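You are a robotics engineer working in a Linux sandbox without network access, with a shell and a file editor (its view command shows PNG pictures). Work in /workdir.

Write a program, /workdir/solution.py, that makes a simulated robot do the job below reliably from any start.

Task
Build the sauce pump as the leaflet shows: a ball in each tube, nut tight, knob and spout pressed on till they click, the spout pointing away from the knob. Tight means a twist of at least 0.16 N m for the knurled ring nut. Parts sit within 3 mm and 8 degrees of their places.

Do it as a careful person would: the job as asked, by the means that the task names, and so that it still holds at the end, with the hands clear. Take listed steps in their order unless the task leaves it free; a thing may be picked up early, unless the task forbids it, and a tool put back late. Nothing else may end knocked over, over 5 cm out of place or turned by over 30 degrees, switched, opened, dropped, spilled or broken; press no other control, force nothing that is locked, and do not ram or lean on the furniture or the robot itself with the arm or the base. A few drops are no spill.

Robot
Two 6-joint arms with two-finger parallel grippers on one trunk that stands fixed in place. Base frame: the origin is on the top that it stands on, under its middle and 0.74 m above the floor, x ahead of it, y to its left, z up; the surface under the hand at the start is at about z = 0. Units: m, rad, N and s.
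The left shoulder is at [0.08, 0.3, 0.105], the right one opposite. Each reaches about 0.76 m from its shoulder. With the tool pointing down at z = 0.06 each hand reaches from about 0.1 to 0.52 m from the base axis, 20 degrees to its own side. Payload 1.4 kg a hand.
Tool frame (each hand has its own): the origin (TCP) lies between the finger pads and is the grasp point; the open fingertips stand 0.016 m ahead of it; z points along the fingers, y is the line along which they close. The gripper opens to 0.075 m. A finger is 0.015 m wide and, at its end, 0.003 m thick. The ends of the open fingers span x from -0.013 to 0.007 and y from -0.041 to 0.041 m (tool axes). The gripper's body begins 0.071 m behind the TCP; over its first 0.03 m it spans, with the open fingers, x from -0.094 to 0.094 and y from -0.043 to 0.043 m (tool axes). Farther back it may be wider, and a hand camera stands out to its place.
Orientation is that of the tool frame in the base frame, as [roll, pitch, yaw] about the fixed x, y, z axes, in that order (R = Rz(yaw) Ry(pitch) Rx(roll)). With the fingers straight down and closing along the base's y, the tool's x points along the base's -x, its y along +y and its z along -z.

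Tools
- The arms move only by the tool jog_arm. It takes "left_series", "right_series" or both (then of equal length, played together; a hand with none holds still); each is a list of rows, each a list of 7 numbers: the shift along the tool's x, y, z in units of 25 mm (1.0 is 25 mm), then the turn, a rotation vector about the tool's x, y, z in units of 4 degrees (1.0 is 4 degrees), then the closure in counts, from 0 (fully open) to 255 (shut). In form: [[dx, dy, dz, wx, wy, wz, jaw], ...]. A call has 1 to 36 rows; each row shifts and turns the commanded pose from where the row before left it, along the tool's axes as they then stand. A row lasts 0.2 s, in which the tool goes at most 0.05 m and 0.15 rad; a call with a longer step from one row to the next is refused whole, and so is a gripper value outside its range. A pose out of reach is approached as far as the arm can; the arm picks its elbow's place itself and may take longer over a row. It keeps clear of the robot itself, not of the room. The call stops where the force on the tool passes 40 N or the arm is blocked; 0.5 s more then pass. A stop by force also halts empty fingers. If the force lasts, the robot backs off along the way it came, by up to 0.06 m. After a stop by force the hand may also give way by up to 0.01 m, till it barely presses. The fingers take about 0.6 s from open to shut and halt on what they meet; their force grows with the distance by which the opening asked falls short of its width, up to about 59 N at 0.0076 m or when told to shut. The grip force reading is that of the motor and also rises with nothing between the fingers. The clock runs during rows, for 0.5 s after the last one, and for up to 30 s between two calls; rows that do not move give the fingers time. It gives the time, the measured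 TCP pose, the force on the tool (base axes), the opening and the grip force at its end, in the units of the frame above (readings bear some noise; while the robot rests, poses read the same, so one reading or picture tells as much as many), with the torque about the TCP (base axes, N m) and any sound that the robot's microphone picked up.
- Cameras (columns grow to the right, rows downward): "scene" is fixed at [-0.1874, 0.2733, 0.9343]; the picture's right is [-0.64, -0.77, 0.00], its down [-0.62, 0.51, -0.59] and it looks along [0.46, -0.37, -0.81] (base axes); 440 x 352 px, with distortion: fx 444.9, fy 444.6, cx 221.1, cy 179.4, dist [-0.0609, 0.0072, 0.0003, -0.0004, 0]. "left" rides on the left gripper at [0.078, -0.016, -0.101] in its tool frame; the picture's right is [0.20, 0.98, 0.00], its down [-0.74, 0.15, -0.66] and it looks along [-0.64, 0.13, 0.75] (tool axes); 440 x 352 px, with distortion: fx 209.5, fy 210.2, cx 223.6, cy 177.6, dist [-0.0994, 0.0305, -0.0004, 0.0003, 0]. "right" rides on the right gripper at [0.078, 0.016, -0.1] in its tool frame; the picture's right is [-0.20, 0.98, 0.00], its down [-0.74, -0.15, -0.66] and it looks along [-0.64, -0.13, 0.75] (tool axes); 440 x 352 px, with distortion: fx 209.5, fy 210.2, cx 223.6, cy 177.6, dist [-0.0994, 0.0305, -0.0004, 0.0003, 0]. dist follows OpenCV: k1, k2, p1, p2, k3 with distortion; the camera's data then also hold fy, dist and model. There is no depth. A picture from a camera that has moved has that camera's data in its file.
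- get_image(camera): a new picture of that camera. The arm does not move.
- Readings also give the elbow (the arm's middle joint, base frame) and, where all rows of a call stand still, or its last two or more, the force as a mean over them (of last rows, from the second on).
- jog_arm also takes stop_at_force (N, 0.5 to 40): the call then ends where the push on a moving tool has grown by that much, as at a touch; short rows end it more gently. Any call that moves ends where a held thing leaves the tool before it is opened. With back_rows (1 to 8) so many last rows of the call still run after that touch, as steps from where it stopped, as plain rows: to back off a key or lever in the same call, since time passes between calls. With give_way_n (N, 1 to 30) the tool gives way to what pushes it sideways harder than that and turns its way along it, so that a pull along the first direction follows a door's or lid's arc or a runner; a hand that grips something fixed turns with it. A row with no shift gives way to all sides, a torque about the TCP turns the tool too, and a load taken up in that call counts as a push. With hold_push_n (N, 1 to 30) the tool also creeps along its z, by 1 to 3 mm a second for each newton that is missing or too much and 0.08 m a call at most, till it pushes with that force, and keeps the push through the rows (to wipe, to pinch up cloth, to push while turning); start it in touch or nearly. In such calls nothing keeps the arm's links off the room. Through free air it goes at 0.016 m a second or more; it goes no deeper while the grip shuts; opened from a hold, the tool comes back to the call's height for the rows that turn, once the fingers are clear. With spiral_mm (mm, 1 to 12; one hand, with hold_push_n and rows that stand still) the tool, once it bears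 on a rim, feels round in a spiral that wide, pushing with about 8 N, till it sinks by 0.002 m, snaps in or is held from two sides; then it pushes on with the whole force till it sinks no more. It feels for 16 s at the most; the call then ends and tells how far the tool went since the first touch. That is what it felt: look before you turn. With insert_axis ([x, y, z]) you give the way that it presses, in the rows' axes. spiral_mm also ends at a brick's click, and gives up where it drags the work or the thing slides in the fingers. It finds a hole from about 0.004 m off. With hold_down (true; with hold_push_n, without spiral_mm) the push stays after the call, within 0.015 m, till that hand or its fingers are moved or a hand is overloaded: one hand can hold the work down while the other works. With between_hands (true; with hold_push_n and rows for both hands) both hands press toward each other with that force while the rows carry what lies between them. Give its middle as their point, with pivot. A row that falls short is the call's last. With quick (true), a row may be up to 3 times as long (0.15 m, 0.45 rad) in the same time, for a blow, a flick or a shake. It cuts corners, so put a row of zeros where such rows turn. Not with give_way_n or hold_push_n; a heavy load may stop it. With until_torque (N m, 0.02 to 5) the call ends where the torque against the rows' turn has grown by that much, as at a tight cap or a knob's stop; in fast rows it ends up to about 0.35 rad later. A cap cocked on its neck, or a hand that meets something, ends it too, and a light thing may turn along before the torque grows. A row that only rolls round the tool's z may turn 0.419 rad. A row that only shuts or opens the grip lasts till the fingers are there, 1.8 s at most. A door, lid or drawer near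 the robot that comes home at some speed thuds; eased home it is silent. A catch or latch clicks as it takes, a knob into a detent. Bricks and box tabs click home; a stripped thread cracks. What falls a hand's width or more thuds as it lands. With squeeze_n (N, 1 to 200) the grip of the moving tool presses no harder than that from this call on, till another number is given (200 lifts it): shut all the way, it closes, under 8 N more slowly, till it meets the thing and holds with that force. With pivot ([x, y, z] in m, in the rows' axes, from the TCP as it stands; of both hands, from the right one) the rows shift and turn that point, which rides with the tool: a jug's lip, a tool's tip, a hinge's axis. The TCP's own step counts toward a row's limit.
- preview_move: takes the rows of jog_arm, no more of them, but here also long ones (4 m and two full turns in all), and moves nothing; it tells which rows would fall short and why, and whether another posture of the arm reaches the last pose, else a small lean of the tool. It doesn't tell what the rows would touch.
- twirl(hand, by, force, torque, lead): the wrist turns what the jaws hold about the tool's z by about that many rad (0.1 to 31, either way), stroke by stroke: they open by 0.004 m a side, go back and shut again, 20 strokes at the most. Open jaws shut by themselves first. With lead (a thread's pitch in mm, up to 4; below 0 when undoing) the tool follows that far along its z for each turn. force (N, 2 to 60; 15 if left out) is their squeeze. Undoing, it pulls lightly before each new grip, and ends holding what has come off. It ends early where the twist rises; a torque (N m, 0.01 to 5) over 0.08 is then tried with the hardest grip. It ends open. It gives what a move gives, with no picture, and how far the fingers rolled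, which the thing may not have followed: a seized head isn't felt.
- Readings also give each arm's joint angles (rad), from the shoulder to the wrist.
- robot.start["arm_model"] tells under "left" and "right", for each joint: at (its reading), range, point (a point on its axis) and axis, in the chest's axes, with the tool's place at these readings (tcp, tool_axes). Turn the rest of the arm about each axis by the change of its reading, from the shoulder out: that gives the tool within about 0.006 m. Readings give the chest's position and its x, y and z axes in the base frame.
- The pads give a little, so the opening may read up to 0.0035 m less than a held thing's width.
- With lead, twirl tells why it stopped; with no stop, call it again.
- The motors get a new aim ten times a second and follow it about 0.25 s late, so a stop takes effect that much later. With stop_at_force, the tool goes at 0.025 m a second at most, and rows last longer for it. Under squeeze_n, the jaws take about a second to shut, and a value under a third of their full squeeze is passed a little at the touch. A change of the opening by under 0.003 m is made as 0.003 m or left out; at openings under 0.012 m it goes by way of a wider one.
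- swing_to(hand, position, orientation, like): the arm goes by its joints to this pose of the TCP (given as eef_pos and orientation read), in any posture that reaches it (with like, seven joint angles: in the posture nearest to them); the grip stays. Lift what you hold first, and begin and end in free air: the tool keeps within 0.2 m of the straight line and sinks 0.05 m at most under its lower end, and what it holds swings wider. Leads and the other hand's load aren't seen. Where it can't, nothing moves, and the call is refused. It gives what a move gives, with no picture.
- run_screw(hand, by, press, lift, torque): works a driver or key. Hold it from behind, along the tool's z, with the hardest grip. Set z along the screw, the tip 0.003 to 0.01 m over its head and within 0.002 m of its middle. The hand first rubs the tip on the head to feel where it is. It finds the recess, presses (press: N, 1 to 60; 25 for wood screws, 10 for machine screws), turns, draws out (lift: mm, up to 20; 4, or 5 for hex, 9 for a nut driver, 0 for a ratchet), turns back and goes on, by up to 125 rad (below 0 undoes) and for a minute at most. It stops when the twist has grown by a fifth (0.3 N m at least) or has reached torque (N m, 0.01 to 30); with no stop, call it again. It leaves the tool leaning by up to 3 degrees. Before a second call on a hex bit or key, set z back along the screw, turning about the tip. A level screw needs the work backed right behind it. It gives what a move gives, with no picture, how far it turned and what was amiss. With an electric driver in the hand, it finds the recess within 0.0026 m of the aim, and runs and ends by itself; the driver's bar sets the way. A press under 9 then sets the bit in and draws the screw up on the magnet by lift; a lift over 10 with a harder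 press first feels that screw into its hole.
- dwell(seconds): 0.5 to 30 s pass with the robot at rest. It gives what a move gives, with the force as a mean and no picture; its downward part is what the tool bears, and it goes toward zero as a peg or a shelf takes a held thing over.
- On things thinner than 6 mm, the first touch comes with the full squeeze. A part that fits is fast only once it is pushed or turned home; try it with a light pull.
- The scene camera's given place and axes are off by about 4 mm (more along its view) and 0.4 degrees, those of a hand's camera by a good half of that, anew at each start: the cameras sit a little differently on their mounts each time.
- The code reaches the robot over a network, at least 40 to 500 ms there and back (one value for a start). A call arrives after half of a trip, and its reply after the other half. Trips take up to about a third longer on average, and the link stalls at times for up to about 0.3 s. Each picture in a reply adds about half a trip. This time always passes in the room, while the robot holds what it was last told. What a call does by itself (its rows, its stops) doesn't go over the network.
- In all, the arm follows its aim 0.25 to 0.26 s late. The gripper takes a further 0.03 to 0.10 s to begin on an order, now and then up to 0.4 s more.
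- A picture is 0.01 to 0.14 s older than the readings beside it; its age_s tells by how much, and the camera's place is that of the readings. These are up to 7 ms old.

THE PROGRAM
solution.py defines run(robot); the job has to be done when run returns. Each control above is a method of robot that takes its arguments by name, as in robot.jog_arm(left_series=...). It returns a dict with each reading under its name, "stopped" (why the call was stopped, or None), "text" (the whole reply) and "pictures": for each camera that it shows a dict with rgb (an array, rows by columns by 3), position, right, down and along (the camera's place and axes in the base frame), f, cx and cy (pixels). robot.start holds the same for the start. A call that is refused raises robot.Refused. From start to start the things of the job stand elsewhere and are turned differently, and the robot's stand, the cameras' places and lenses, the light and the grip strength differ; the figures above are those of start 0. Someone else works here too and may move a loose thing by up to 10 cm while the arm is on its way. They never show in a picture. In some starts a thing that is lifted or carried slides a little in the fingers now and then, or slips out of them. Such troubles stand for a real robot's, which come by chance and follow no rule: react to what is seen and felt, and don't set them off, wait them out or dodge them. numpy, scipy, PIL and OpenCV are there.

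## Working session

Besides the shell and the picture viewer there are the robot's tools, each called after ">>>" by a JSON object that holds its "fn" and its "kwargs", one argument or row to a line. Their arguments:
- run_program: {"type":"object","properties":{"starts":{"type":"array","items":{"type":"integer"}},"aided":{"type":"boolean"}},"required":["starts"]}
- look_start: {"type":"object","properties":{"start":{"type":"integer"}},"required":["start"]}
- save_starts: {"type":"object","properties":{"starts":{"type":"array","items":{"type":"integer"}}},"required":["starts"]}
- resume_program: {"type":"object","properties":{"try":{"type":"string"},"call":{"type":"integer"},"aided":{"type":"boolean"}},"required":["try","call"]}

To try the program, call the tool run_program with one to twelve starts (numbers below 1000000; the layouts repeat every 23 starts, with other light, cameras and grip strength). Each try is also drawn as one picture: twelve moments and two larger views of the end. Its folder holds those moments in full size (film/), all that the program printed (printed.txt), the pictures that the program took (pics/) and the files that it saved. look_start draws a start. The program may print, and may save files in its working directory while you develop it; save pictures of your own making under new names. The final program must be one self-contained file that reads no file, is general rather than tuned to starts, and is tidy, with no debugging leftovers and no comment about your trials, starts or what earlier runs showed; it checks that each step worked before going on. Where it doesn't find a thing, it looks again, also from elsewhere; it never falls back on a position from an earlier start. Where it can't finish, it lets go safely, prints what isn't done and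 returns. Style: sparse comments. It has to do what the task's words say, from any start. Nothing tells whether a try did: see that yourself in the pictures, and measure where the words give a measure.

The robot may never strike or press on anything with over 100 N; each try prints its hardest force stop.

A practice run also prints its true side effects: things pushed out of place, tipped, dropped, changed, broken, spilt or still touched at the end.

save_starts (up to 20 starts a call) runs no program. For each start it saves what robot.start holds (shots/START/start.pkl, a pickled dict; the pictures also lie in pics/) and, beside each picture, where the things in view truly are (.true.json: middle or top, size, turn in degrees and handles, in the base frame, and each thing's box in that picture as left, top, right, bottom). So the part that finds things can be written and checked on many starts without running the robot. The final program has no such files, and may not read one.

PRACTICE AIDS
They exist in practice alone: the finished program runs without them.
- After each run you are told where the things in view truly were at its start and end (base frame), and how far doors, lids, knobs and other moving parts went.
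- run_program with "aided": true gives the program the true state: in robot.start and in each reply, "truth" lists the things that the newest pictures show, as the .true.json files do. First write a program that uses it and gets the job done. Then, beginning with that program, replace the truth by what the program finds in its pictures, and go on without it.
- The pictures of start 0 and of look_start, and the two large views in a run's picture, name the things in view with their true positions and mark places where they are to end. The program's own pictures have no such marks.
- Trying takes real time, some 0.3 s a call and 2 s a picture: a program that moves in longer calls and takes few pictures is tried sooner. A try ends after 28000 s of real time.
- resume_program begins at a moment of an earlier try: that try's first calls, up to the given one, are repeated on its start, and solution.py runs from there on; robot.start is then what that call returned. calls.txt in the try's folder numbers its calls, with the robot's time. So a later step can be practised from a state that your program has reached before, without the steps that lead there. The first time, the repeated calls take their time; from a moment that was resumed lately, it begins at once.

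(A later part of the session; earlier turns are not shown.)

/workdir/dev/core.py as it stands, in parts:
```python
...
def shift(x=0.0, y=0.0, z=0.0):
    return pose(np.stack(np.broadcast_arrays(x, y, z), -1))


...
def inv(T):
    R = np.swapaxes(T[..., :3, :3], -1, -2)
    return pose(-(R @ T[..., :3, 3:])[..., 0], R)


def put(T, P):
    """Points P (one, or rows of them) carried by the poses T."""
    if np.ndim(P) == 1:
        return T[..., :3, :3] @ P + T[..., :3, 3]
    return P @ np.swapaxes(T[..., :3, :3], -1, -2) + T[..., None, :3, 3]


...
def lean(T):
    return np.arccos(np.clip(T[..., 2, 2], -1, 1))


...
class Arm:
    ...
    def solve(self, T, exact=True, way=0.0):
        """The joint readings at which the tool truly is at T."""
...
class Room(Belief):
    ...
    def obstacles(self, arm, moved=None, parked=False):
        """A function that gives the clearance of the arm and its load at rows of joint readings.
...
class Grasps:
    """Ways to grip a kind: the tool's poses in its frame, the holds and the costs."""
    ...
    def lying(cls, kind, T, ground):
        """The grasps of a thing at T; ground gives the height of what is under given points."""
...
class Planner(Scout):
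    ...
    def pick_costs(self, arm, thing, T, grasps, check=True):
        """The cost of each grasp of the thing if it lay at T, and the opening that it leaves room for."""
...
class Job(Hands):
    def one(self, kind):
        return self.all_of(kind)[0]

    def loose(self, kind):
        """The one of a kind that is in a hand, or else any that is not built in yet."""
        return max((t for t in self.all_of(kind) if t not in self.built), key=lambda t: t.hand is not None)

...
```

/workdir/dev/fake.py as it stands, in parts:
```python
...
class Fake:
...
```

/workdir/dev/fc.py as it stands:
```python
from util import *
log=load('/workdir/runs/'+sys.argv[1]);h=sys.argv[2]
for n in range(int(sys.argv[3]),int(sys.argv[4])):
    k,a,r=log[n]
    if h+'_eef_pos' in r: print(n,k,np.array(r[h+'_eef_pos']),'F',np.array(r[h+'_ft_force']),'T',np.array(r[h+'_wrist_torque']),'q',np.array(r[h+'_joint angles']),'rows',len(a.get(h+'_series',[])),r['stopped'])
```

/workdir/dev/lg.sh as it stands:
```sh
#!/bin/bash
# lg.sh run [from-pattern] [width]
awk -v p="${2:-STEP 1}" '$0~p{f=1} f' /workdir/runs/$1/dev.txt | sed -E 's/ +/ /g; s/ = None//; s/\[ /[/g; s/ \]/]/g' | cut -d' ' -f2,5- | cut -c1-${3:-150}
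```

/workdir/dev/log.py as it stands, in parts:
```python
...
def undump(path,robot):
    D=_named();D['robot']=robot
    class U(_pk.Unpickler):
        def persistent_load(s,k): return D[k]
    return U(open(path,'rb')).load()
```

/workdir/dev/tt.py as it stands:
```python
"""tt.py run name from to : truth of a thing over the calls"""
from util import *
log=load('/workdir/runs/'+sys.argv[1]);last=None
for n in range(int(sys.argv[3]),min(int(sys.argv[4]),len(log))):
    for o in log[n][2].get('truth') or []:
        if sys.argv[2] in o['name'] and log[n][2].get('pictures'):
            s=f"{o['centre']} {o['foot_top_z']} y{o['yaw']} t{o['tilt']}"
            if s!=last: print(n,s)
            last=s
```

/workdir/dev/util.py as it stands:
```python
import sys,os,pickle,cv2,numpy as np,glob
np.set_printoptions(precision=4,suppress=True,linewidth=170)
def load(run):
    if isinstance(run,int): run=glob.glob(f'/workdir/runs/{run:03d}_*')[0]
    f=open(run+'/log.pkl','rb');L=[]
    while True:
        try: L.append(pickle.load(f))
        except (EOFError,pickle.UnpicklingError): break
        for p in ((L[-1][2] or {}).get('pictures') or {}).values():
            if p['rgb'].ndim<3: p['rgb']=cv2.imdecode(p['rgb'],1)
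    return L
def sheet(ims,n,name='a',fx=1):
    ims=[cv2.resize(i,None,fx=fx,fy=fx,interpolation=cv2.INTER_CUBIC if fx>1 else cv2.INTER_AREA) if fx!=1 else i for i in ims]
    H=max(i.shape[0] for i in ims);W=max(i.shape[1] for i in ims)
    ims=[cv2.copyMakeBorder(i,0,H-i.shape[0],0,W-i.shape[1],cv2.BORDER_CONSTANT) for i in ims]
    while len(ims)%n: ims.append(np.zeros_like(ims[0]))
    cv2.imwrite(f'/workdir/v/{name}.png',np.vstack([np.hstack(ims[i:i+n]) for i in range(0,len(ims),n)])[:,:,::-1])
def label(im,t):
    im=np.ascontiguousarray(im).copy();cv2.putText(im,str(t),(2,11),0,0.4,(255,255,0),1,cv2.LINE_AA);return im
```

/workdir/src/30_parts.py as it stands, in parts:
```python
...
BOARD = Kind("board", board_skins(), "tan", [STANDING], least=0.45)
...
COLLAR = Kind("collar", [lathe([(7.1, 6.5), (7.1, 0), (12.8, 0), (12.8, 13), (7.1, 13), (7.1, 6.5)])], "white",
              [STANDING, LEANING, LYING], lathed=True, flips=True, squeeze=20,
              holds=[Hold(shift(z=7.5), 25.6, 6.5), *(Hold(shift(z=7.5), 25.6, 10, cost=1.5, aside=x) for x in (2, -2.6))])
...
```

```bash
cd /workdir && dev/py fc.py 048_start360 right 700 730; dev/lg.sh 048_start360 "STEP 12" 175 | sed -n 20,34p; dev/py tt.py 048_start360 spout 698 740; K=spout dev/py pn.py 048_start360 702 709 714 724; cat src/40_arm.py | sed -n 120,272p
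```

```text
700 swing_to [ 0.182  -0.0793  0.2584] F [-0.3  0.  -0.1] T [-0.01  0.01 -0.03] q [ 1.035 -0.187  0.     1.459  1.422  1.543  0.079] rows 0 None
701 jog_arm [ 0.3321 -0.0855  0.0582] F [ 1.1 -1.   1.7] T [-0.01  0.08  0.08] q [ 0.642 -0.108  0.     2.321  0.222  1.534  0.066] rows 18 None
703 jog_arm [ 0.3415 -0.0719  0.0356] F [0.7 0.5 1.9] T [-0.08  0.06 -0.08] q [ 0.691 -0.047  0.     2.416 -0.021  1.62   0.093] rows 11 None
705 jog_arm [ 0.3424 -0.072   0.0354] F [-3.2 -0.9  1.3] T [ 0.    0.01 -0.07] q [ 0.689 -0.045  0.     2.416 -0.026  1.618  0.089] rows 9 None
706 jog_arm [ 0.3412 -0.0736  0.0354] F [-1.6 -0.6 -2.2] T [ 0.04 -0.03 -0.02] q [ 0.688 -0.049  0.     2.416 -0.014  1.614  0.089] rows 9 None
707 jog_arm [ 0.346  -0.0723  0.0381] F [-1.4 -1.8 -2.3] T [ 0.   -0.04  0.02] q [ 0.682 -0.047  0.     2.412 -0.033  1.618  0.087] rows 9 None
708 jog_arm [ 0.3441 -0.0725  0.0388] F [ 2.2  1.6 -0.1] T [0.   0.09 0.04] q [ 0.686 -0.052  0.     2.416 -0.026  1.616  0.086] rows 9 None
710 jog_arm [ 0.353  -0.0654  0.0229] F [0.3 1.  0. ] T [-0.07  0.03 -0.01] q [ 0.684  0.031  0.     2.403 -0.096  1.613  0.082] rows 10 stopped in row 4 (right hand): the force on the tool passed its limit at 40 N (the readings are from after the stop); the commanded pose is now the measured one
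711 jog_arm [ 0.3347 -0.0858  0.0582] F [ 0.5  0.7 -2.5] T [ 0.   -0.02 -0.04] q [ 0.637 -0.099  0.     2.313  0.223  1.532  0.063] rows 6 None
712 swing_to [ 0.3347 -0.0859  0.0577] F [-1.7  0.1  0.1] T [-0.01  0.    0.01] q [ 0.637 -0.098  0.     2.313  0.223  1.534  0.063] rows 0 None
713 jog_arm [ 0.3298 -0.0871  0.0543] F [4.1 1.5 0.3] T [-0.05 -0.02 -0.02] q [ 0.648 -0.166  0.     2.435  0.075  1.555  0.091] rows 6 None
715 jog_arm [ 0.3427 -0.0729  0.0338] F [ 0.5 -0.1 -1.5] T [ 0.02 -0.03  0.06] q [ 0.658 -0.044  0.     2.423 -0.037  1.557  0.096] rows 11 None
716 jog_arm [ 0.3456 -0.0705  0.0377] F [-0.6 -0.7 -0.7] T [ 0.12  0.04 -0.01] q [ 0.66  -0.042  0.     2.409 -0.031  1.557  0.098] rows 9 None
717 jog_arm [ 0.3446 -0.073   0.0343] F [ 0.   0.3 -0.1] T [-0.03  0.01 -0.04] q [ 0.653 -0.04   0.     2.421 -0.04   1.55   0.091] rows 9 None
718 jog_arm [ 0.3431 -0.0705  0.0386] F [-1.1  0.6  0.3] T [ 0.03 -0.01 -0.03] q [ 0.661 -0.049  0.     2.412 -0.026  1.553  0.098] rows 9 None
720 jog_arm [ 0.3431 -0.0743  0.0346] F [ 0.4 -0.9  0.7] T [-0.03  0.07  0.11] q [ 0.658 -0.044  0.     2.416 -0.021  1.564  0.094] rows 9 None
721 jog_arm [ 0.3473 -0.0756  0.0386] F [-0.7 -0.4  1.2] T [-0.01  0.   -0.11] q [ 0.646 -0.051  0.     2.41  -0.023  1.557  0.093] rows 9 None
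722 jog_arm [ 0.3483 -0.0736  0.0396] F [-3.9 -1.  -0.9] T [ 0.   -0.03 -0.1 ] q [ 0.646 -0.049  0.     2.41  -0.031  1.553  0.093] rows 9 None
723 jog_arm [ 0.3414 -0.0743  0.032 ] F [-2.4 -0.5 -2.6] T [ 0.03 -0.05  0.03] q [ 0.663 -0.044  0.     2.429 -0.037  1.569  0.105] rows 9 None
725 jog_arm [ 0.3441 -0.0717  0.036 ] F [-2.9 -0.3 -0.6] T [ 0.02 -0.02 -0.05] q [ 0.66  -0.047  0.     2.426 -0.049  1.56   0.098] rows 9 None
726 jog_arm [ 0.345  -0.0737  0.037 ] F [-0.3  0.3 -1.4] T [ 0.04 -0.04 -0.05] q [ 0.653 -0.047  0.     2.414 -0.026  1.555  0.094] rows 9 None
728 jog_arm [ 0.3564 -0.0648  0.0221] F [ 0.9  0.2 -0.6] T [ 0.   -0.03  0.07] q [ 0.656  0.047  0.     2.391 -0.094  1.56   0.094] rows 10 None
729 jog_arm [ 0.3588 -0.0626  0.0217] F [-2.8 -2.2  1.6] T [-0.02  0.03  0.04] q [ 0.656  0.056  0.     2.391 -0.117  1.557  0.093] rows 9 None
723 reach T[343.8 -79.6 32.5]l136y-143 0.002 miss [3.8 0.8 4.1] bias [6. -1. 2. -3. 4. 2.]
724 look right spout = True leaf+82 spou+53/0.1mm P0
726 reach T[343.8 -79.6 32.5]l136y-143 0.002 miss [0.8 0.7 0.1] bias [2. 0. -6. 8. 2. -1.]
727 look right spout = True leaf+83 spou+54/0.2mm P0
731 reach T[356. -70.3 16.7]l136y-143 0.001 miss [-0.8 0.7 -1.2] bias [2. 5. 3. -3. -1. 4.]
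732 look right spout = True leaf+78 spou+55/0.1mm P0
733 set_jaw 0 200 w 28.8
735 look right spout = True leaf+84 spou+65/1.4mm P0 held T[-14.1 -0.2 12.4]l128y-87
735 plan spout seat 20 = (right T[-0.1 1. 18.8]l128y-84 . 0.000 seat 1) T[-0.1 1. 18.8]l128y-84
735 > lower right seat 1
738 REFIT board 0.36>0.55 [-0.2 3.9 -0. -0. -0. -0.]
738 look right spout = True croc+65 knob+62 lid+77 nut+59 coll+33 spou+54/0.2mm P60 held T[-14.1 -0.3 12.2]l128y-87
742 reach T[149. -110.2 160.1]l128y20 0.001 miss [0.2 -0.4 0.2] bias [3. -1. -4. 4. 1. 7.]
743 look right spout = True boar+58 croc+97 knob+69 lid+78 plun+39 nut+64 coll+37 coll+37 spou+54/0.2mm P66 held T[-14.3 -0.3 12.1]l128y-87
747 reach T[149.1 -110.3 160.1]l128y20 0.001 miss [0.7 -0.6 0.8] bias [0. -2. 0. -1. 1. -3.]
702 [0.364, -0.105, 0.011] [-0.012, 0.035] y-52.0 t97
735 [0.363, -0.107, 0.036] [0.013, 0.059] y-53.0 t96
738 [0.143, -0.078, 0.185] [0.146, 0.224] y105.0 t1
    def listen(self, reply):
        self.heard += " ".join(line for line in reply["text"].splitlines() if line.startswith("heard"))

    def now_at(self, q):
        if self.q is not None:
            self.travelled += abs(q - self.q)
            self.way = np.clip(self.way + (q - self.q) / 0.005, -1, 1)
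        self.q = q

    def frames(self, q, errors=None, way=0.0):
        e = self.errors if errors is None else errors
        true = q + e[..., SLOT["zero"]] + e[..., SLOT["drift"]] + e[..., SLOT["slack"]] + e[..., SLOT["play"]] * way
        true[..., 1:4] += e[..., SLOT["flex"]] * weight_torques(q)
        foot = shift(0.06, 0.3 * self.side)
        base = nudge(foot, e[..., SLOT["base"]]) @ inv(foot)
        return [base @ T for T in chain(self.side, true, LINKS + e[..., SLOT["links"]])]

    def tool(self, errors=None):
        return self.frames(self.q, errors, self.way)[3]

    def eye(self, errors=None):
        """The camera in the tool frame."""
        return nudge(self.mount, (self.errors if errors is None else errors)[..., SLOT["mount"]])

    def solve(self, T, exact=True, way=0.0):
        """The joint readings at which the tool truly is at T."""
        foot = shift(0.06, 0.3 * self.side)
        rough = foot @ inv(nudge(foot, self.errors[SLOT["base"]]))
        want = joints(self.side, rough @ T)
        q = want - self.errors[SLOT["zero"]]
        for _ in range(2 * exact):
            q = q + want - joints(self.side, rough @ self.frames(q, way=way)[3])
        return q

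    def balls(self, q, opening):
        """Spheres that cover the arm at the joint readings q: centres, radii and how many belong to the fingers."""
        upper, fore, wrist, tool = self.frames(q)
        along = np.linspace(0, 1, 7)[:, None]
        groups = [(tool @ shift(y=opening / 2), FINGER_BALLS), (tool @ shift(y=-opening / 2), FINGER_BALLS * [1, -1, 1, 1]),
                  (tool, np.vstack([PALM_BALLS, [*put(self.mount, -0.009 * UP), 0.021]])),
                  (wrist, np.array([[-0.055, 0, 0.065, 0.046], [0, 0, 0, 0.04], [0, 0, 0.04, 0.036], [0.045, 0, 0.074, 0.04]])),
                  (fore, along * [0, 0, 0.24, -0.008] + [-0.058, 0, -0.01, 0.046]),
                  (upper, along * [0, 0, 0.264, 0] + [0, 0, 0, 0.048])]
        centres = np.concatenate([put(T, b[:, :3]) for T, b in groups], -2)
        return centres, np.concatenate([b[:, 3] for _, b in groups]), 2 * len(FINGER_BALLS)

    def opening(self):
        return OPEN * (1 - self.jaw / 255)

    def load(self):
        return None if self.held is None else put(self.held.T, self.held.kind.hull)

    def fingers(self, shapes=FINGERS):
        return [(shape, shift(y=sign * self.width / 2)) for shape, sign in zip(shapes, (1, -1))]

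    def solids(self):
        upper, fore, _, tool = self.frames(self.q, way=self.way)
        return ([(shape, tool @ T) for shape, T in self.fingers(STOUT_FINGERS)]
                + [(PALM, tool), (LIMB, upper), (LIMB, fore @ shift(-0.055))])

    def effort(self, q, force, point):
        """How far the joints' aims must lead for a force at a point of the tool frame."""
        P = put(chain(self.side, q[..., None, :] + np.vstack([np.zeros(6), np.eye(6) * 1e-5]))[3], point)
        return ((P[..., 1:, :] - P[..., :1, :]) * np.asarray(force)[..., None, :]).sum(-1) / 1e-5 / STIFFNESS

    def sag(self, q):
        if self.held is None:
            return self.bias
        kind = self.held.kind
        return self.bias + self.effort(q, UP * 9.8 * kind.mass, put(self.held.T, kind.shape.middle))

    def synchronise(self):
        """Learns the commanded pose, if it is in doubt, by naming one. That is refused too near the robot itself."""
        if not self.aim_known:
            self.bias = np.zeros(6)
            T = chain(self.side, self.q + self.sag(self.q))[3]
            angles = Rotation.from_matrix(T[:3, :3]).as_euler("xyz").tolist()
            with contextlib.suppress(self.robot.Refused):
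                self.read(self.robot.swing_to(hand=self.name, position=T[:3, 3].tolist(), orientation=angles, like=self.posture))
                self.aim, self.goal, self.aim_known = joints(self.side, T), self.q, True

    def send(self, aims, **options):
        aims = np.vstack([self.aim, np.clip(aims, LOW + 0.005, HIGH - 0.005)])
        T = chain(self.side, aims)[3]
        step = gap(T[:-1], T[1:])
        pieces = np.maximum(size(step[:, :3]) / 0.046, size(step[:, 3:]) / 0.14).astype(int) + 1
        aims = np.vstack([aims[:1]] + [np.linspace(a, b, n + 1)[1:] for a, b, n in zip(aims, aims[1:], pieces)])
        T = chain(self.side, aims)[3]
        rows = gap(np.eye(4), inv(T[:-1]) @ T[1:]) / np.repeat([0.025, np.radians(4)], 3)
        rows = np.c_[rows, np.full(len(rows), self.jaw)]
        for first in range(0, len(rows), 36):
            reply = self.robot.jog_arm(**{self.name + "_series": rows[first:first + 36].tolist()}, **options)
            self.read(reply)
            if reply["stopped"] or ("out of reach" in reply["text"] and abs(step).max() > 1e-6):
                self.goal = self.aim = self.q
                self.aim_known = False
                raise Trouble(f"the {self.name} arm {reply['stopped'] or 'fell short'}")
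        self.aim = aims[-1]

    def drive(self, path, lead=0.0, shake=0.0, settle=False):
        """Goes through the joint readings of path, one a row. A shake frees the joints of their friction."""
        path = np.atleast_2d(path)
        if shake:
            extra = np.outer((-1) ** np.arange(len(path)), FRICTION) * shake
        else:
            extra = np.clip(np.diff(path, axis=0, prepend=self.goal[None]) / 0.001, -1, 1) * abs(FRICTION)
        aims = path + self.sag(path) + lead
        end = aims[-1] + np.outer(np.r_[SHAKE, 0] if settle else [0], FRICTION)
        self.goal = path[-1]
        self.trail.append(path)
        self.send(np.vstack([aims + extra, end if settle or shake else aims[-1] + extra[-1]]))
        if settle or shake:
            self.way = self.way / 2
            self.travelled += 0.005

    def line(self, T, step=0.012, start=None):
        """The joint readings that take the tool straight to T."""
        start = self.frames(self.goal)[3] if start is None else start
        x = gap(start, T)
        n = int(max(size(x[:3]), size(x[3:]) * 0.15) / step) + 1
        path = self.solve(nudge(start, np.linspace(0, 1, n + 1)[1:, None] * x))
        if (leeway(path) < -0.02).any():
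            raise Trouble(f"the {self.name} arm does not reach")
        return path

    def reach(self, T, tolerance=0.001, step=0.012):
        """Goes straight to T, in free air, and makes up for what the joints fall short."""
        self.drive(self.line(T, step), settle=True)
        for _ in range(3):
            short = self.solve(T, way=self.way) - self.q
            if size(gap(self.tool(), T)[:3]) < tolerance:
                break
            if size(gap(self.frames(self.q)[3], self.frames(self.q + self.bias + short)[3])[:3]) > 0.02:
                raise Trouble(f"the {self.name} hand meets something")
            self.bias = self.bias + 0.7 * short
            self.drive(self.goal, settle=True)

    def retrace(self):
        """Backs out to where the last long move ended."""
        path, self.trail = np.vstack([self.q] + self.trail)[:0:-1], []
        if len(path):
            away = size((path - self.q) * SWEEP)
            path = path[np.flatnonzero(away < away.min() + 0.004)[-1]:]
            self.bias = self.bias / 2
            self.drive(np.vstack([path[2:-1:2], path[-1]]))
        self.trail = []
        self.synchronise()

    def set_jaw(self, opening, squeeze=None):
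        self.jaw = float(np.clip(255 * (1 - opening / OPEN), 0, 255))
        self.send(np.tile(self.aim, (1 if squeeze is None else 2, 1)), **({"squeeze_n": squeeze} if squeeze else {}))
```

View /tmp/cs.png

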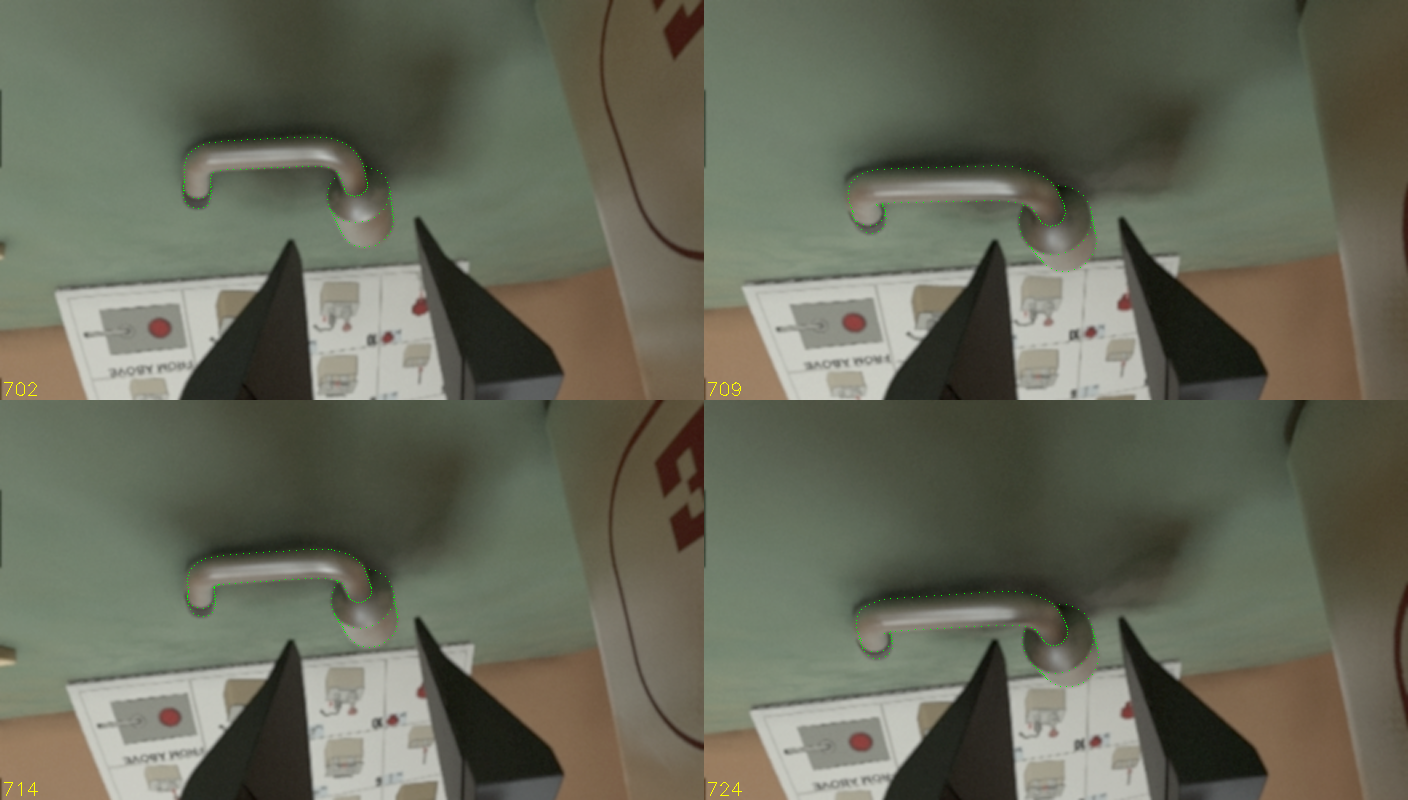

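```bash
cd /workdir && for r in runs/04[18]_* runs/03[0-9]_* runs/02[5-9]_*; do [ -f $r/dev.txt ] && grep -B6 "TEXT stopped" $r/dev.txt | grep -E "TEXT stopped|> (pick|lower|sink|press)|reach" | tail -3 | cut -c1-150 | sed "s#^#${r#runs/} #"; done | head -40; dev/lg.sh 048_start366 "STEP 10" 175 | head -50
```

```text
041_start315  777 1941.1 230.2   reach T[210.  178.2  21.1]l149y38 0.001 = None miss [-0.  -0.2 -0.9] bias [ 2. -1. -3.  5.  0.  2.]
041_start315  779 1944.7 230.3   reach T[210.1 178.3  21.4]l149y38 0.001 = None miss [-0.6  0.2  0.2] bias [ 2. -1. -3.  5.  0.  2.]
041_start315  782 1949.7 230.4   TEXT stopped in row 5 (left hand): the held thing left the tool; the commanded pose is now the measured one []
041_start335  246  555.7 104.8   reach T[342.4 355.5  20. ]l175y-69 0.001 = None miss [ 0.9  0.3 -0.1] bias [-2.  1. -1.  2.  1. -3.]
041_start335  250  559.1 110.7  > lower left spare 44
041_start335  251  570.5 111.3   TEXT stopped in row 19 (left hand): the held thing left the tool; the commanded pose is now the measured one []
041_start338  601 1438.2 197.4  > pick right collar T[-0.5  4.3  4.3]l75y-83 . 0.046
041_start338  606 1458.1 197.7   reach T[ 373.8 -602.6   38.8]l165y30 0.002 = None miss [ 0.6 -0.4 -0.1] bias [ 2. -2. -9.  5.  3.  1.]
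041_start338  611 1469.1 197.9    TEXT stopped in row 5 (right hand): the force on the tool passed its limit at 40 N (the readings are from after the stop); the co
048_start360  703 1496.3 146.5   reach T[341.9 -79.2  33.5]l136y-141 0.002 = None miss [0.2 0.3 1.4] bias [0. 0. 0. 0. 0. 0.]
048_start360  708 1507.1 146.6   reach T[342.2 -79.3  33.5]l136y-141 0.002 = None miss [-0.5 -0.  -1. ] bias [-0. -5. -4.  5.  2. -1.]
048_start360  710 1509.0 146.7    TEXT stopped in row 4 (right hand): the force on the tool passed its limit at 40 N (the readings are from after the stop); the co
030_start108  172  529.5 156.2   reach T[ 240.6 -572.8   21.6]l142y19 0.001 = None miss [-0.2 -0.5  0.6] bias [-1.  1.  3. -1. -4. -2.]
030_start108  176  533.3 164.3  > lower right spare 15
030_start108  178  557.8 168.2   TEXT stopped in row 15 (right hand): the held thing left the tool; the commanded pose is now the measured one []
030_start25   28   56.7   3.7  TEXT stopped in row 21 (right hand): the arm was blocked (hand on something outside); the commanded pose is now the measured one []
033_start202  632 1284.1 122.5   TEXT stopped in row 9 (left hand): the arm was blocked (forearm on the other arm); the commanded pose is now the measured one []
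033_start202  637 1296.3 122.7  > lower left seat 0
033_start202  639 1306.9 122.8   TEXT stopped in row 8 (right hand): the arm was blocked; the commanded pose is now the measured one []
034_start218  254  554.8 106.8   reach T[202.8  96.5  18.3]l158y-106 0.001 = None miss [ 0.7 -1.   0.2] bias [ 6. -4.  5. -2.  4.  5.]
034_start218  258  558.6 107.0  > lower right seat 8
034_start218  259  562.3 108.0   TEXT stopped in row 4 (right hand): the held thing left the tool; the commanded pose is now the measured one []
034_start220  649 1321.6 134.8   reach T[ 364.7 -172.5   21.4]l171y-130 0.001 = None miss [-0.1  0.1  0.4] bias [13. -9. -1.  3.  6. 11.]
034_start220  653 1324.9 140.6  > lower right spare 32
034_start220  654 1331.5 140.8   TEXT stopped in row 1 (right hand): the held thing left the tool; the commanded pose is now the measured one []
025_start17  250  542.8 116.6   reach T[ 270.3 -520.9   20.4]l150y42 0.001 = None miss [ 0.6 -0.3 -0.4] bias [ 3. -1. -8. 14.  6.  4.]
025_start17  254  546.0 116.9  > lower right seat 0
025_start17  255  548.6 118.1   TEXT stopped in row 3 (right hand): the held thing left the tool; the commanded pose is now the measured one []
026_start49  500  960.1 125.5   reach T[ 328.3 -374.7   34.4]l166y159 0.001 = None miss [ 0.2 -0.   0.4] bias [-5.  5. -2. -3. -5. -4.]
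026_start49  504  963.3 126.1  > lower right seat 0
026_start49  505  968.2 128.7   TEXT stopped in row 5 (right hand): the held thing left the tool; the commanded pose is now the measured one []
026_start62  210  445.0  82.3   reach T[390.9 133.5  20.5]l150y-147 0.001 = None miss [-0.3  0.9 -0.8] bias [-2.  2. -3. -4.  1. -2.]
026_start62  214  448.0  82.7  > lower left seat 0
026_start62  215  453.2  83.2   TEXT stopped in row 18 (left hand): the held thing left the tool; the commanded pose is now the measured one []
447 ==== STEP 10 second collar
449 !! plan no hand can take the collar to its place
449 TROUBLE no hand can take the collar to its place
449 > look_over collar T[403.7 -457.2 6.7]l38y88
451 look right collar = True boar+51 knob+55 spou+28 coll+47/0.2mm P0
451 look_over collar T[403.7 -457.2 6.7]l38y88 = True
451 best_guess collar . collar (. 0.015) = (0.193 0.669 T[403.6 -454.6 7.9]l45y-101 0.100)
451 reconsider collar = False
451 !! plan no hand can take the collar to its place
451 TROUBLE no hand can take the collar to its place
452 > look_over collar T[403.7 -457.2 6.7]l38y88
454 look right collar = True boar+62 spou+27 coll+48/0.3mm P0
454 look_over collar T[403.7 -457.2 6.7]l38y88 = True
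454 best_guess collar . collar (. 0.015) = (0.241 0.755 T[402.1 -453.6 9.3]l42y-97 0.100)
454 reconsider collar = False
454 !! plan no hand can take the collar to its place
454 TROUBLE no hand can take the collar to its place
455 > look_over collar T[403.6 -457.2 6.8]l38y88
457 REFIT collar 0.46>0.55 [-1.1 -2.3 0.8 -0.7 1.1 -0.7]
457 look right collar = True boar+56 croc+39 knob+57 lid+40 coll+46/0.0mm P40
457 look_over collar T[403.6 -457.2 6.8]l38y88 = True
457 best_guess collar . collar (. 0.015) = (0.210 0.646 T[402.4 -453.5 9.5]l44y-66 0.100)
457 reconsider collar = False
457 plan collar seat 6 = (right T[-4. -2.9 20.1]l150y36 . 0.046 seat 1) T[-4. -2.9 20.1]l150y36
457 > pick right collar T[-4. -2.9 20.1]l150y36 . 0.046
459 REFIT collar 0.45>0.64 [0.1 0.9 -0.9 -1.7 2.4 -1.5]
459 look right collar = True boar+69 spou+27 coll+45/1.2mm P0
459 best_guess collar . collar (. 0.015) = (0.389 0.698 T[401.6 -458. 6.4]l31y-93 0.150)
459 reconsider collar = False
460 reach T[387.6 -465.5 46.1]l158y132 0.002 miss [-0.1 -0.3 0.9] bias [0. 0. 0. 0. 0. 0.]
461 REFIT collar 0.46>0.55 [-1.5 -1.6 0.2 -0.2 2.1 -0.5]
461 look right collar = True boar+63 spou+29 coll+46/0.1mm P0
463 reach T[387.3 -466.9 46.7]l159y131 0.002 miss [-0.9 0.5 0.] bias [0. -0. -3. -3. -0. 1.]
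464 REFIT collar 0.49>0.58 [0.2 0.5 -0.3 0.8 0.3 0.4]
464 look right collar = True boar+63 spou+35 coll+49/0.5mm P0
466 reach T[392.5 -460.3 26.1]l159y132 0.001 miss [0. 0.6 -0.9] bias [0. -1. 1. -5. -2. 2.]
467 look right collar = True boar+63 spou+40 coll+47/0.1mm P0
468 set_jaw 0 20 w 22.9
470 look right collar boar+68 spou+41 P0 held T[-6.7 -0. 20.7]l150y41
470 plan collar seat 20 = (right T[-3.7 -2.7 21.2]l150y36 . 0.000 seat 1) T[-3.7 -2.7 21.2]l150y36
470 > lower right seat 1
472 look right collar boar+74 lid+89 body+72 plun+37 nut+75 coll+44 P80 held T[-6.7 -0. 20.7]l150y41
475 reach T[252.9 -115.2 229.8]l150y94 0.001 miss [-0.2 0.4 0.6] bias [3. -2. -0. -3. 3. 4.]
476 look right collar = True boar+71 lid+90 body+71 plun+40 nut+75 coll+31/0.8mm P81 held T[-6.3 0.1 21.3]l150y41
477 reach T[252.9 -116. 230.2]l150y94 0.001 miss [0.5 -0.3 0.2] bias [3. -2. -0. -3. 3. 4.]
478 look right collar = True boar+72 lid+91 body+77 plun+31 nut+75 coll+30/0.1mm P81 held T[-6.3 0.1 21.4]l150y41
479 reach T[252.9 -116.1 230.3]l150y94 0.001 miss [0.2 -0.1 -0.] bias [3. -2. -0. -3. 3. 4.]
480 look right collar = True boar+73 lid+90 body+76 plun+32 nut+78 coll+33/0.1mm P81 held T[-6.3 0.1 21.5]l150y40
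480 > sink right seat 1 0.036 0.003
480 height right seat 1 = 0.048
```

```bash
cd /workdir && dev/lg.sh 048_start361 "STEP 10" 165 | awk '/STEP 11/{exit} 1' | grep -vE " (height|wiggle|reach) " | head -110; grep -n "SHAKE\|^FRICTION" src/40_arm.py | head -3
```

```text
508 ==== STEP 10 second collar
510 plan collar seat 6 = (right T[-0.7 4.8 12.3]l112y98 . 0.046 spare 95) T[-0.7 4.8 12.3]l112y98
510 > pick right collar T[-0.7 4.8 12.3]l112y98 . 0.046
513 REFIT collar 0.11>0.85 [-0.6 -2.6 0.3 0.9 -1. 2.5]
513 look right collar = True boar+80 coll-11/0.9mm P0
513 best_guess collar . collar (. 0.015) = (0.424 0.839 T[357.6 -612.5 13.5]l96y121 0.100)
513 reconsider collar = False
516 REFIT collar 0.58>0.75 [-0.5 -0.5 0.1 -1.8 2.9 -0.9]
516 look right collar = True boar+81 coll+58/0.4mm P0
518 REFIT collar 0.55>0.69 [-0.7 -0.3 -0.2 -1.4 3.1 1.9]
518 look right collar = True boar+82 coll+55/0.3mm P0
520 REFIT collar 0.47>0.56 [1.8 1. 1. 4.3 -7.3 -0.9]
520 look right collar = True boar+84 coll+47/0.3mm P0
525 REFIT collar 0.53>0.63 [0.9 0.5 0.3 2. -3.4 -0.2]
525 look right collar = True boar+75 coll+53/0.4mm P0
530 REFIT collar 0.65>0.80 [-1. -0.7 -0.6 -3.5 5.9 0.]
530 look right collar = True boar+65 coll+65/0.4mm P0
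535 REFIT collar 0.48>0.67 [-1.9 -1. -0.6 -4.3 7.4 1.3]
535 look right collar = True boar+74 coll+48/0.1mm P0
536 set_jaw 0 20 w 22.4
538 look right collar = True boar+85 coll+86/0.3mm P0 held T[8.1 -0.1 11.4]l121y94
538 plan collar seat 20 = (right T[-0.8 5.5 12.8]l121y97 . 0.000 seat 1) T[-0.8 5.5 12.8]l121y97
538 > lower right seat 1
541 look right collar leaf+88 boar+59 lid+63 plun+71 nut+57 coll+46 spou+26 P59 held T[8.1 -0.1 11.4]l121y94
541 REFIT collar 0.00>0.50 [4.3 -0.1 -1.5 0.3 -1.8 -0.6]
546 look right collar = True leaf+89 boar+63 lid+70 plun+71 nut+50 coll+41 spou+29 coll+44/0.5mm P58 held T[12.7 -0.2 9.4]l123y93
546 REFIT collar 0.44>0.53 [3.3 0. -1.6 0.1 9.7 0.4]
549 look right collar = True leaf+88 plun+69 nut+60 coll+59 spou+38 coll+52/0.8mm P63 held T[16.5 -0.2 7.1]l113y92
552 look right collar = True leaf+87 plun+61 nut+57 coll+65 spou+42 coll+50/0.3mm P62 held T[16.6 -0.1 6.8]l113y92
552 > sink right seat 1 0.036 0.003
565 sink right seat 1 0.036 0.003 = False
567 look right collar = True leaf+91 plun+69 nut+57 coll+68 spou+42 coll+49/0.3mm P66 held T[16.7 -0.1 6.6]l113y92
572 look right collar = True leaf+90 plun+69 nut+57 coll+69 spou+39 coll+47/0.2mm P66 held T[16.7 -0. 6.3]l113y92
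576 look right collar = True leaf+91 plun+68 nut+58 coll+62 spou+41 coll+46/0.1mm P64 held T[16.8 -0. 6.2]l113y93
579 look right collar = True leaf+91 plun+67 nut+59 coll+65 spou+47 coll+52/0.0mm P64 held T[16.8 0. 6.2]l113y93
579 > sink right seat 1 0.036 0.003
592 sink right seat 1 0.036 0.003 = False
594 look right collar = True leaf+92 plun+67 nut+54 coll+63 spou+38 coll+48/0.2mm P63 held T[16.9 0. 6.]l112y93
597 look right collar = True leaf+92 plun+67 nut+55 coll+68 spou+34 coll+51/0.1mm P64 held T[16.9 0. 5.9]l112y93
599 look right collar = True leaf+92 plun+67 nut+54 coll+68 spou+42 coll+50/0.1mm P65 held T[16.9 0.1 5.8]l112y93
602 look right collar = True leaf+92 plun+67 nut+55 coll+69 spou+37 coll+51/0.1mm P65 held T[17. 0.1 5.7]l112y93
602 > sink right seat 1 0.036 0.003
615 sink right seat 1 0.036 0.003 = False
617 look right collar = True leaf+91 plun+69 nut+61 coll+63 spou+37 coll+39/0.1mm P65 held T[17. 0.1 5.6]l112y93
617 REFIT collar 0.39>0.57 [1. 0.1 1.6 -0.3 -5.5 0.6]
622 look right collar = True leaf+91 plun+62 nut+53 coll+60 spou+50 coll+53/0.3mm P59 held T[18. 0.1 6.9]l118y94
622 > sink right seat 1 0.036 0.003
623 sink right seat 1 0.036 0.003 = True
623 > sink right seat 1 0 0.006
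633 sink right seat 1 0 0.006 = True
633 > release right 0.036
634 TEXT None ['heard: thud']
634 set_jaw 0.036 w 35.7
636 look right collar = True leaf+91 boar+58 lid+49 body+46 plun+65 nut+60 coll+69 spou+27 coll+36/1.0mm P53
636 REFIT collar 0.36>0.65 [0.9 -1. -12.2 0.4 -3.2 -0.]
636 presence . collar . = -0.143
636 > look_over collar T[177.4 -167.3 157.5]l0y100
638 look right collar leaf+94 boar+67 croc+37 knob+61 lid+60 body+52 plun+46 nut+65 coll+74 spou+39 P54
638 REFIT collar 0.18>0.78 [0.5 -0.6 -11.8 -0.6 -0.7 0.]
638 presence . collar . = -0.580
638 TROUBLE the collar is not in its place
639 > look_over collar T[178. -167.7 157.6]l0y101
641 REFIT collar 0.21>0.44 [-5.7 -0.2 -0.3 -0. -0.2 0.]
641 look right collar = True leaf+96 boar+70 croc+37 knob+52 lid+69 body+59 plun+55 nut+72 coll+69 P66
641 look_over collar T[178. -167.7 157.6]l0y101 = True
641 best_guess collar . collar (. 0.015) = (0.000 0.000 None 0.000)
641 reconsider collar = False
641 plan collar seat 6 = (right T[-3.3 5.7 18.1]l158y120 . 0.046 seat 2) T[-3.3 5.7 18.1]l158y120
641 > pick right collar T[-3.3 5.7 18.1]l158y120 . 0.046
643 look right collar = False leaf+91 boar+62 knob+58 lid+56 body+42 plun+35 nut+57 coll+52 spou+41 coll-7/0.1mm P51
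643 best_guess collar . collar (. 0.015) = (0.000 0.000 None 0.000)
643 reconsider collar = False
646 look right collar = False leaf+91 boar+64 knob+53 lid+54 body+36 plun+43 nut+57 coll+62 spou+33 coll-11/0.1mm P50
648 look right collar = False leaf+91 boar+65 knob+56 lid+55 body+44 plun+64 nut+55 coll+54 coll-6/0.2mm P52
649 set_jaw 0 20 w 11.2
649 > release right 0.046
650 set_jaw 0.046 w 46.2
650 !! pick the fingers missed the collar
650 TROUBLE the fingers missed the collar
651 > look_over collar T[172.4 -167.8 157.3]l0y101
653 look right collar leaf+93 boar+68 croc+40 knob+62 lid+61 body+45 plun+45 nut+66 spou+32 P57
653 > locate collar . (. 0.130)
653 best_guess collar . collar (. 0.130) . = (0.000 0.000 None 0.000)
655 look right None leaf+96 boar+68 croc+45 lid+60 body+48 nut+73 P57
655 best_guess collar . collar (. 0.130) . = (0.000 0.000 None 0.000)
657 look right None leaf+91 croc+46 knob+55 lid+48 nut+55 P49
657 best_guess collar . collar (. 0.130) . = (0.000 0.000 None 0.000)
659 look right None leaf+93 croc+35 knob+45 lid+51 body+39 plun+64 P44
659 best_guess collar . collar (. 0.130) . = (0.000 0.000 None 0.000)
662 look right None leaf+82 croc+52 knob+35 lid+60 body+52 nut+39 coll+17 P56
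662 best_guess collar . collar (. 0.169) . = (0.000 0.000 None 0.000)
664 look right None leaf+82 croc+63 knob+37 lid+68 body+66 plun+61 nut+43 coll+10 coll-10 P61
664 best_guess collar . collar (. 0.220) . = (0.000 0.000 None 0.000)
667 look right None leaf+94 boar+68 knob+65 P13
667 best_guess collar . collar (. 0.286) . = (0.388 0.707 T[400.6 -10.9 -0.3]l2y-149 0.150)
667 plan collar seat 6 = (right T[6.3 1.7 18.1]l158y15 . 0.046 seat 9) T[6.3 1.7 18.1]l158y15
667 > pick right collar T[6.3 1.7 18.1]l158y15 . 0.046
669 look right collar = True leaf+97 coll+86/1.1mm P0
669 reconsider collar = False
672 look right collar = True leaf+95 coll+85/0.3mm P0
675 look right collar = True coll+80/0.7mm P0
676 set_jaw 0 20 w 23.5
678 look right collar = True leaf+97 coll+77/0.3mm P0 held T[0.6 0. 19.6]l157y16
678 plan collar seat 20 = (right T[6.7 1.8 18.4]l157y15 . 0.000 seat 10) T[6.7 1.8 18.4]l157y15
678 > lower right seat 10
680 look right collar = True leaf+96 croc+45 knob+54 lid+51 plun+47 nut+55 coll+43 coll+69/0.3mm P49 held T[0.8 0. 19.4]l157y16
683 look right collar = True leaf+96 croc+45 knob+53 lid+48 plun+42 nut+62 coll+52 coll+62/0.1mm P49 held T[0.8 0. 19.4]l157y16
685 look right collar = True leaf+96 croc+45 knob+54 lid+47 plun+39 nut+60 coll+53 coll+59/0.1mm P48 held T[0.9 0. 19.4]l157y16
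689 look right collar = True leaf+95 croc+49 knob+53 lid+47 plun+37 nut+60 coll+58 coll+63/0.1mm P49 held T[0.9 0. 19.3]l157y16
689 > sink right seat 10 0.036 0.003
7:FRICTION = np.array([5, 6, 9, -7, -6.5, 6.5]) / 1000  # as lag in rad; the signs make a shake cancel at the tool
8:SHAKE = np.geomspace(3.5, 1.5, 7) * (-1) ** np.arange(7)
227:        end = aims[-1] + np.outer(np.r_[SHAKE, 0] if settle else [0], FRICTION)
```

```bash
cd /workdir && ls runs/048_start366/*.pkl; dev/py tt.py 048_start366 collar 447 470; cat > dev/kp.py <<'P'
from rp import *
from fake import Fake
j=undump('/workdir/runs/048_start366/trouble449.pkl',Fake(366%23))
k=j.loose(COLLAR);print(k.T.round(3),np.degrees(lean(k.T)),put(inv(j.one(BOARD).T),put(k.T,COLLAR.shape.middle)))
for d in ([0,0,0],[-.001,-.002,.001],[0,0,.002],[0,-.002,0],[0,.002,0]):
  T=shift(*d)@k.T
  gr=Grasps.lying(COLLAR,T,j.ground);arm=j.arms[1]
  c0,_=j.pick_costs(arm,k,T,gr,False);c,o=j.pick_costs(arm,k,T,gr)
  W=T@gr.T;cl=j.obstacles(arm,{k:T},parked=True);cl2=j.obstacles(arm,{k:None},parked=True);ok=np.isfinite(c0)
  print(d,len(gr.T),ok.sum(),np.isfinite(c).sum(),c.min(),np.sort(cl(arm.solve(W[ok]),.0326,tips=.008))[::-1][:6]*1000,np.sort(cl2(arm.solve(W[ok]),.0326,tips=.008))[::-1][:6]*1000)
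P
dev/py kp.py; K=collar,board dev/py pn.py 048_start366 451 454 459 467
```

```text
runs/048_start366/log.pkl
runs/048_start366/shots.pkl
runs/048_start366/state0.pkl
runs/048_start366/state1.pkl
runs/048_start366/state10.pkl
runs/048_start366/state11.pkl
runs/048_start366/state12.pkl
runs/048_start366/state13.pkl
runs/048_start366/state2.pkl
runs/048_start366/state3.pkl
runs/048_start366/state4.pkl
runs/048_start366/state5.pkl
runs/048_start366/state6.pkl
runs/048_start366/state7.pkl
runs/048_start366/state8.pkl
runs/048_start366/state9.pkl
runs/048_start366/trouble449.pkl
runs/048_start366/trouble451.pkl
runs/048_start366/trouble454.pkl
447 [0.255, -0.111, 0.153] [0.146, 0.159] y-121.0 t0
447 [0.401, -0.455, 0.013] [-0.002, 0.028] y-18.0 t39
451 [0.255, -0.111, 0.153] [0.146, 0.159] y-121.0 t0
451 [0.401, -0.455, 0.013] [-0.002, 0.028] y-18.0 t39
454 [0.255, -0.111, 0.153] [0.146, 0.159] y-121.0 t0
454 [0.401, -0.455, 0.013] [-0.002, 0.028] y-18.0 t39
457 [0.255, -0.111, 0.153] [0.146, 0.159] y-121.0 t0
457 [0.401, -0.455, 0.013] [-0.002, 0.028] y-18.0 t39
459 [0.255, -0.111, 0.153] [0.146, 0.159] y-121.0 t0
459 [0.401, -0.455, 0.013] [-0.002, 0.028] y-18.0 t39
461 [0.255, -0.111, 0.153] [0.146, 0.159] y-121.0 t0
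461 [0.401, -0.455, 0.013] [-0.002, 0.028] y-18.0 t39
464 [0.255, -0.111, 0.153] [0.146, 0.159] y-121.0 t0
464 [0.401, -0.455, 0.013] [-0.002, 0.028] y-18.0 t39
467 [0.255, -0.111, 0.153] [0.146, 0.159] y-121.0 t0
467 [0.401, -0.455, 0.013] [-0.002, 0.028] y-18.0 t39
[[ 0.029 -0.793 -0.608  0.404]
 [ 0.997 -0.023  0.078 -0.457]
 [-0.075 -0.609  0.79   0.007]
 [ 0.     0.     0.     1.   ]] 37.820751306382085 [ 0.055 -0.076  0.012]
[0, 0, 0] 35 0 0 inf [] []
[-0.001, -0.002, 0.001] 88 31 23 3.14277782945294 [3.625 3.625 3.597 3.589 3.588 3.572] [9.586 9.511 9.359 9.308 9.308 9.308]
[0, 0, 0.002] 219 110 90 2.8252290611684683 [3.632 3.619 3.617 3.609 3.607 3.605] [10.203 10.166 10.067 10.051  9.971  9.902]
[0, -0.002, 0] 40 0 0 inf [] []
[0, 0.002, 0] 31 0 0 inf [] []
```

View /tmp/cs.png

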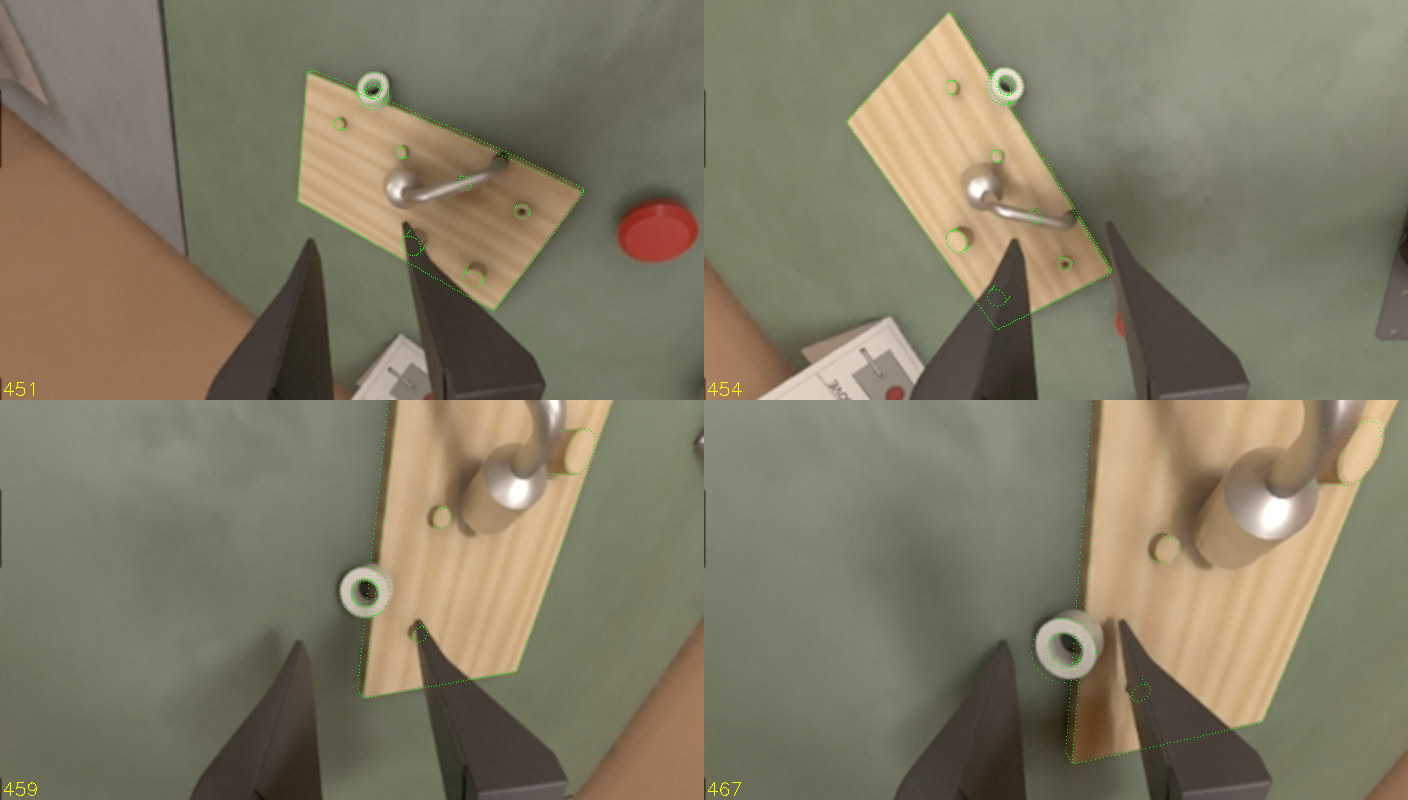

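```bash
cd /workdir && for r in runs/048_* runs/041_* runs/03[0-9]_* runs/02[5-9]_*; do [ -f $r/dev.txt ] && awk -v r=${r#runs/} '/==== STEP/{s=$0; sub(/.*STEP /,"",s); sub(/ .*/,"",s)} /sink .*= False/{f[s]++} /wiggle/{w[s]++} /TROUBLE/{t[s]++} END{o="";for(k=1;k<14;k++) if(f[k]||t[k]) o=o" "k":f"f[k]+0"t"t[k]+0; print r,o}' $r/dev.txt; done | awk 'NF>1' | tail -70
```

```text
048_start347  2:f0t2 4:f1t8
048_start357  3:f0t1 5:f1t0
048_start358  5:f0t1
048_start359  4:f0t1
048_start360  4:f0t1 12:f0t1
048_start361  10:f3t2
048_start366  10:f0t3
048_start367  1:f0t1 4:f5t0
041_start214  2:f0t1 10:f1t0
041_start304  2:f0t1 4:f0t1 13:f0t1
041_start306  6:f0t1
041_start310  3:f0t1
041_start312  2:f0t1 3:f0t8
041_start315  3:f0t1 9:f0t1 10:f0t3 13:f0t3
041_start324  6:f0t2 10:f0t2 11:f6t8
041_start325  5:f1t0
041_start331  6:f0t1
041_start335  4:f0t1 6:f0t2
041_start338  1:f0t3 5:f0t1 9:f0t6
041_start343  4:f7t0 7:f0t1 9:f0t1 10:f0t1
030_start108  1:f0t8
030_start117  1:f0t2 6:f0t8
030_start131  5:f3t0 9:f0t3 10:f0t1 13:f0t8
030_start25  1:f0t3 6:f0t8
031_start117  6:f0t8
033_start200  4:f0t8
033_start201  3:f0t1 4:f2t1
033_start202  2:f0t1 5:f0t1 13:f0t3
033_start204  4:f3t0 13:f1t0
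033_start205  7:f0t2 9:f0t1
033_start206  4:f7t0
033_start207  4:f0t1 13:f0t1
033_start208  13:f0t1
033_start209  6:f0t1
034_start212  2:f0t1 4:f0t1 13:f0t2
034_start213  9:f0t1 13:f0t1
034_start214  10:f3t0
034_start215  4:f0t1 9:f0t1 13:f0t1
034_start216  6:f0t1
034_start217  1:f0t1 3:f0t1
034_start218  1:f0t1 7:f0t1 10:f0t8
034_start219  1:f0t1 10:f0t4
034_start220  13:f0t1
034_start222  3:f0t1 6:f0t1
034_start223  10:f0t2
035_start231  7:f0t8
035_start232  3:f0t8
035_start236  6:f0t1 9:f0t1
035_start238  10:f0t1 13:f0t1
035_start241  5:f1t0 13:f0t1
035_start246  10:f0t4
035_start251  4:f2t0 9:f0t1
025_start0  2:f0t3 4:f1t3
025_start1  4:f2t0 6:f3t1 13:f0t1
025_start10  2:f0t1
025_start13  4:f2t8
025_start15  3:f0t1 10:f0t1 11:f0t1 13:f0t1
025_start16  4:f0t8
025_start17  6:f0t1 10:f0t1 11:f0t2
025_start27  11:f0t3
025_start7  3:f0t1 10:f0t8
026_start41  1:f0t1 5:f3t0
026_start42  1:f0t1
026_start43  4:f3t1 5:f3t0
026_start44  1:f0t1 5:f1t0
026_start45  1:f0t3 2:f0t1 10:f0t1
026_start46  4:f0t1
026_start49  4:f0t1 13:f0t2
026_start62  6:f0t1 13:f0t8
```

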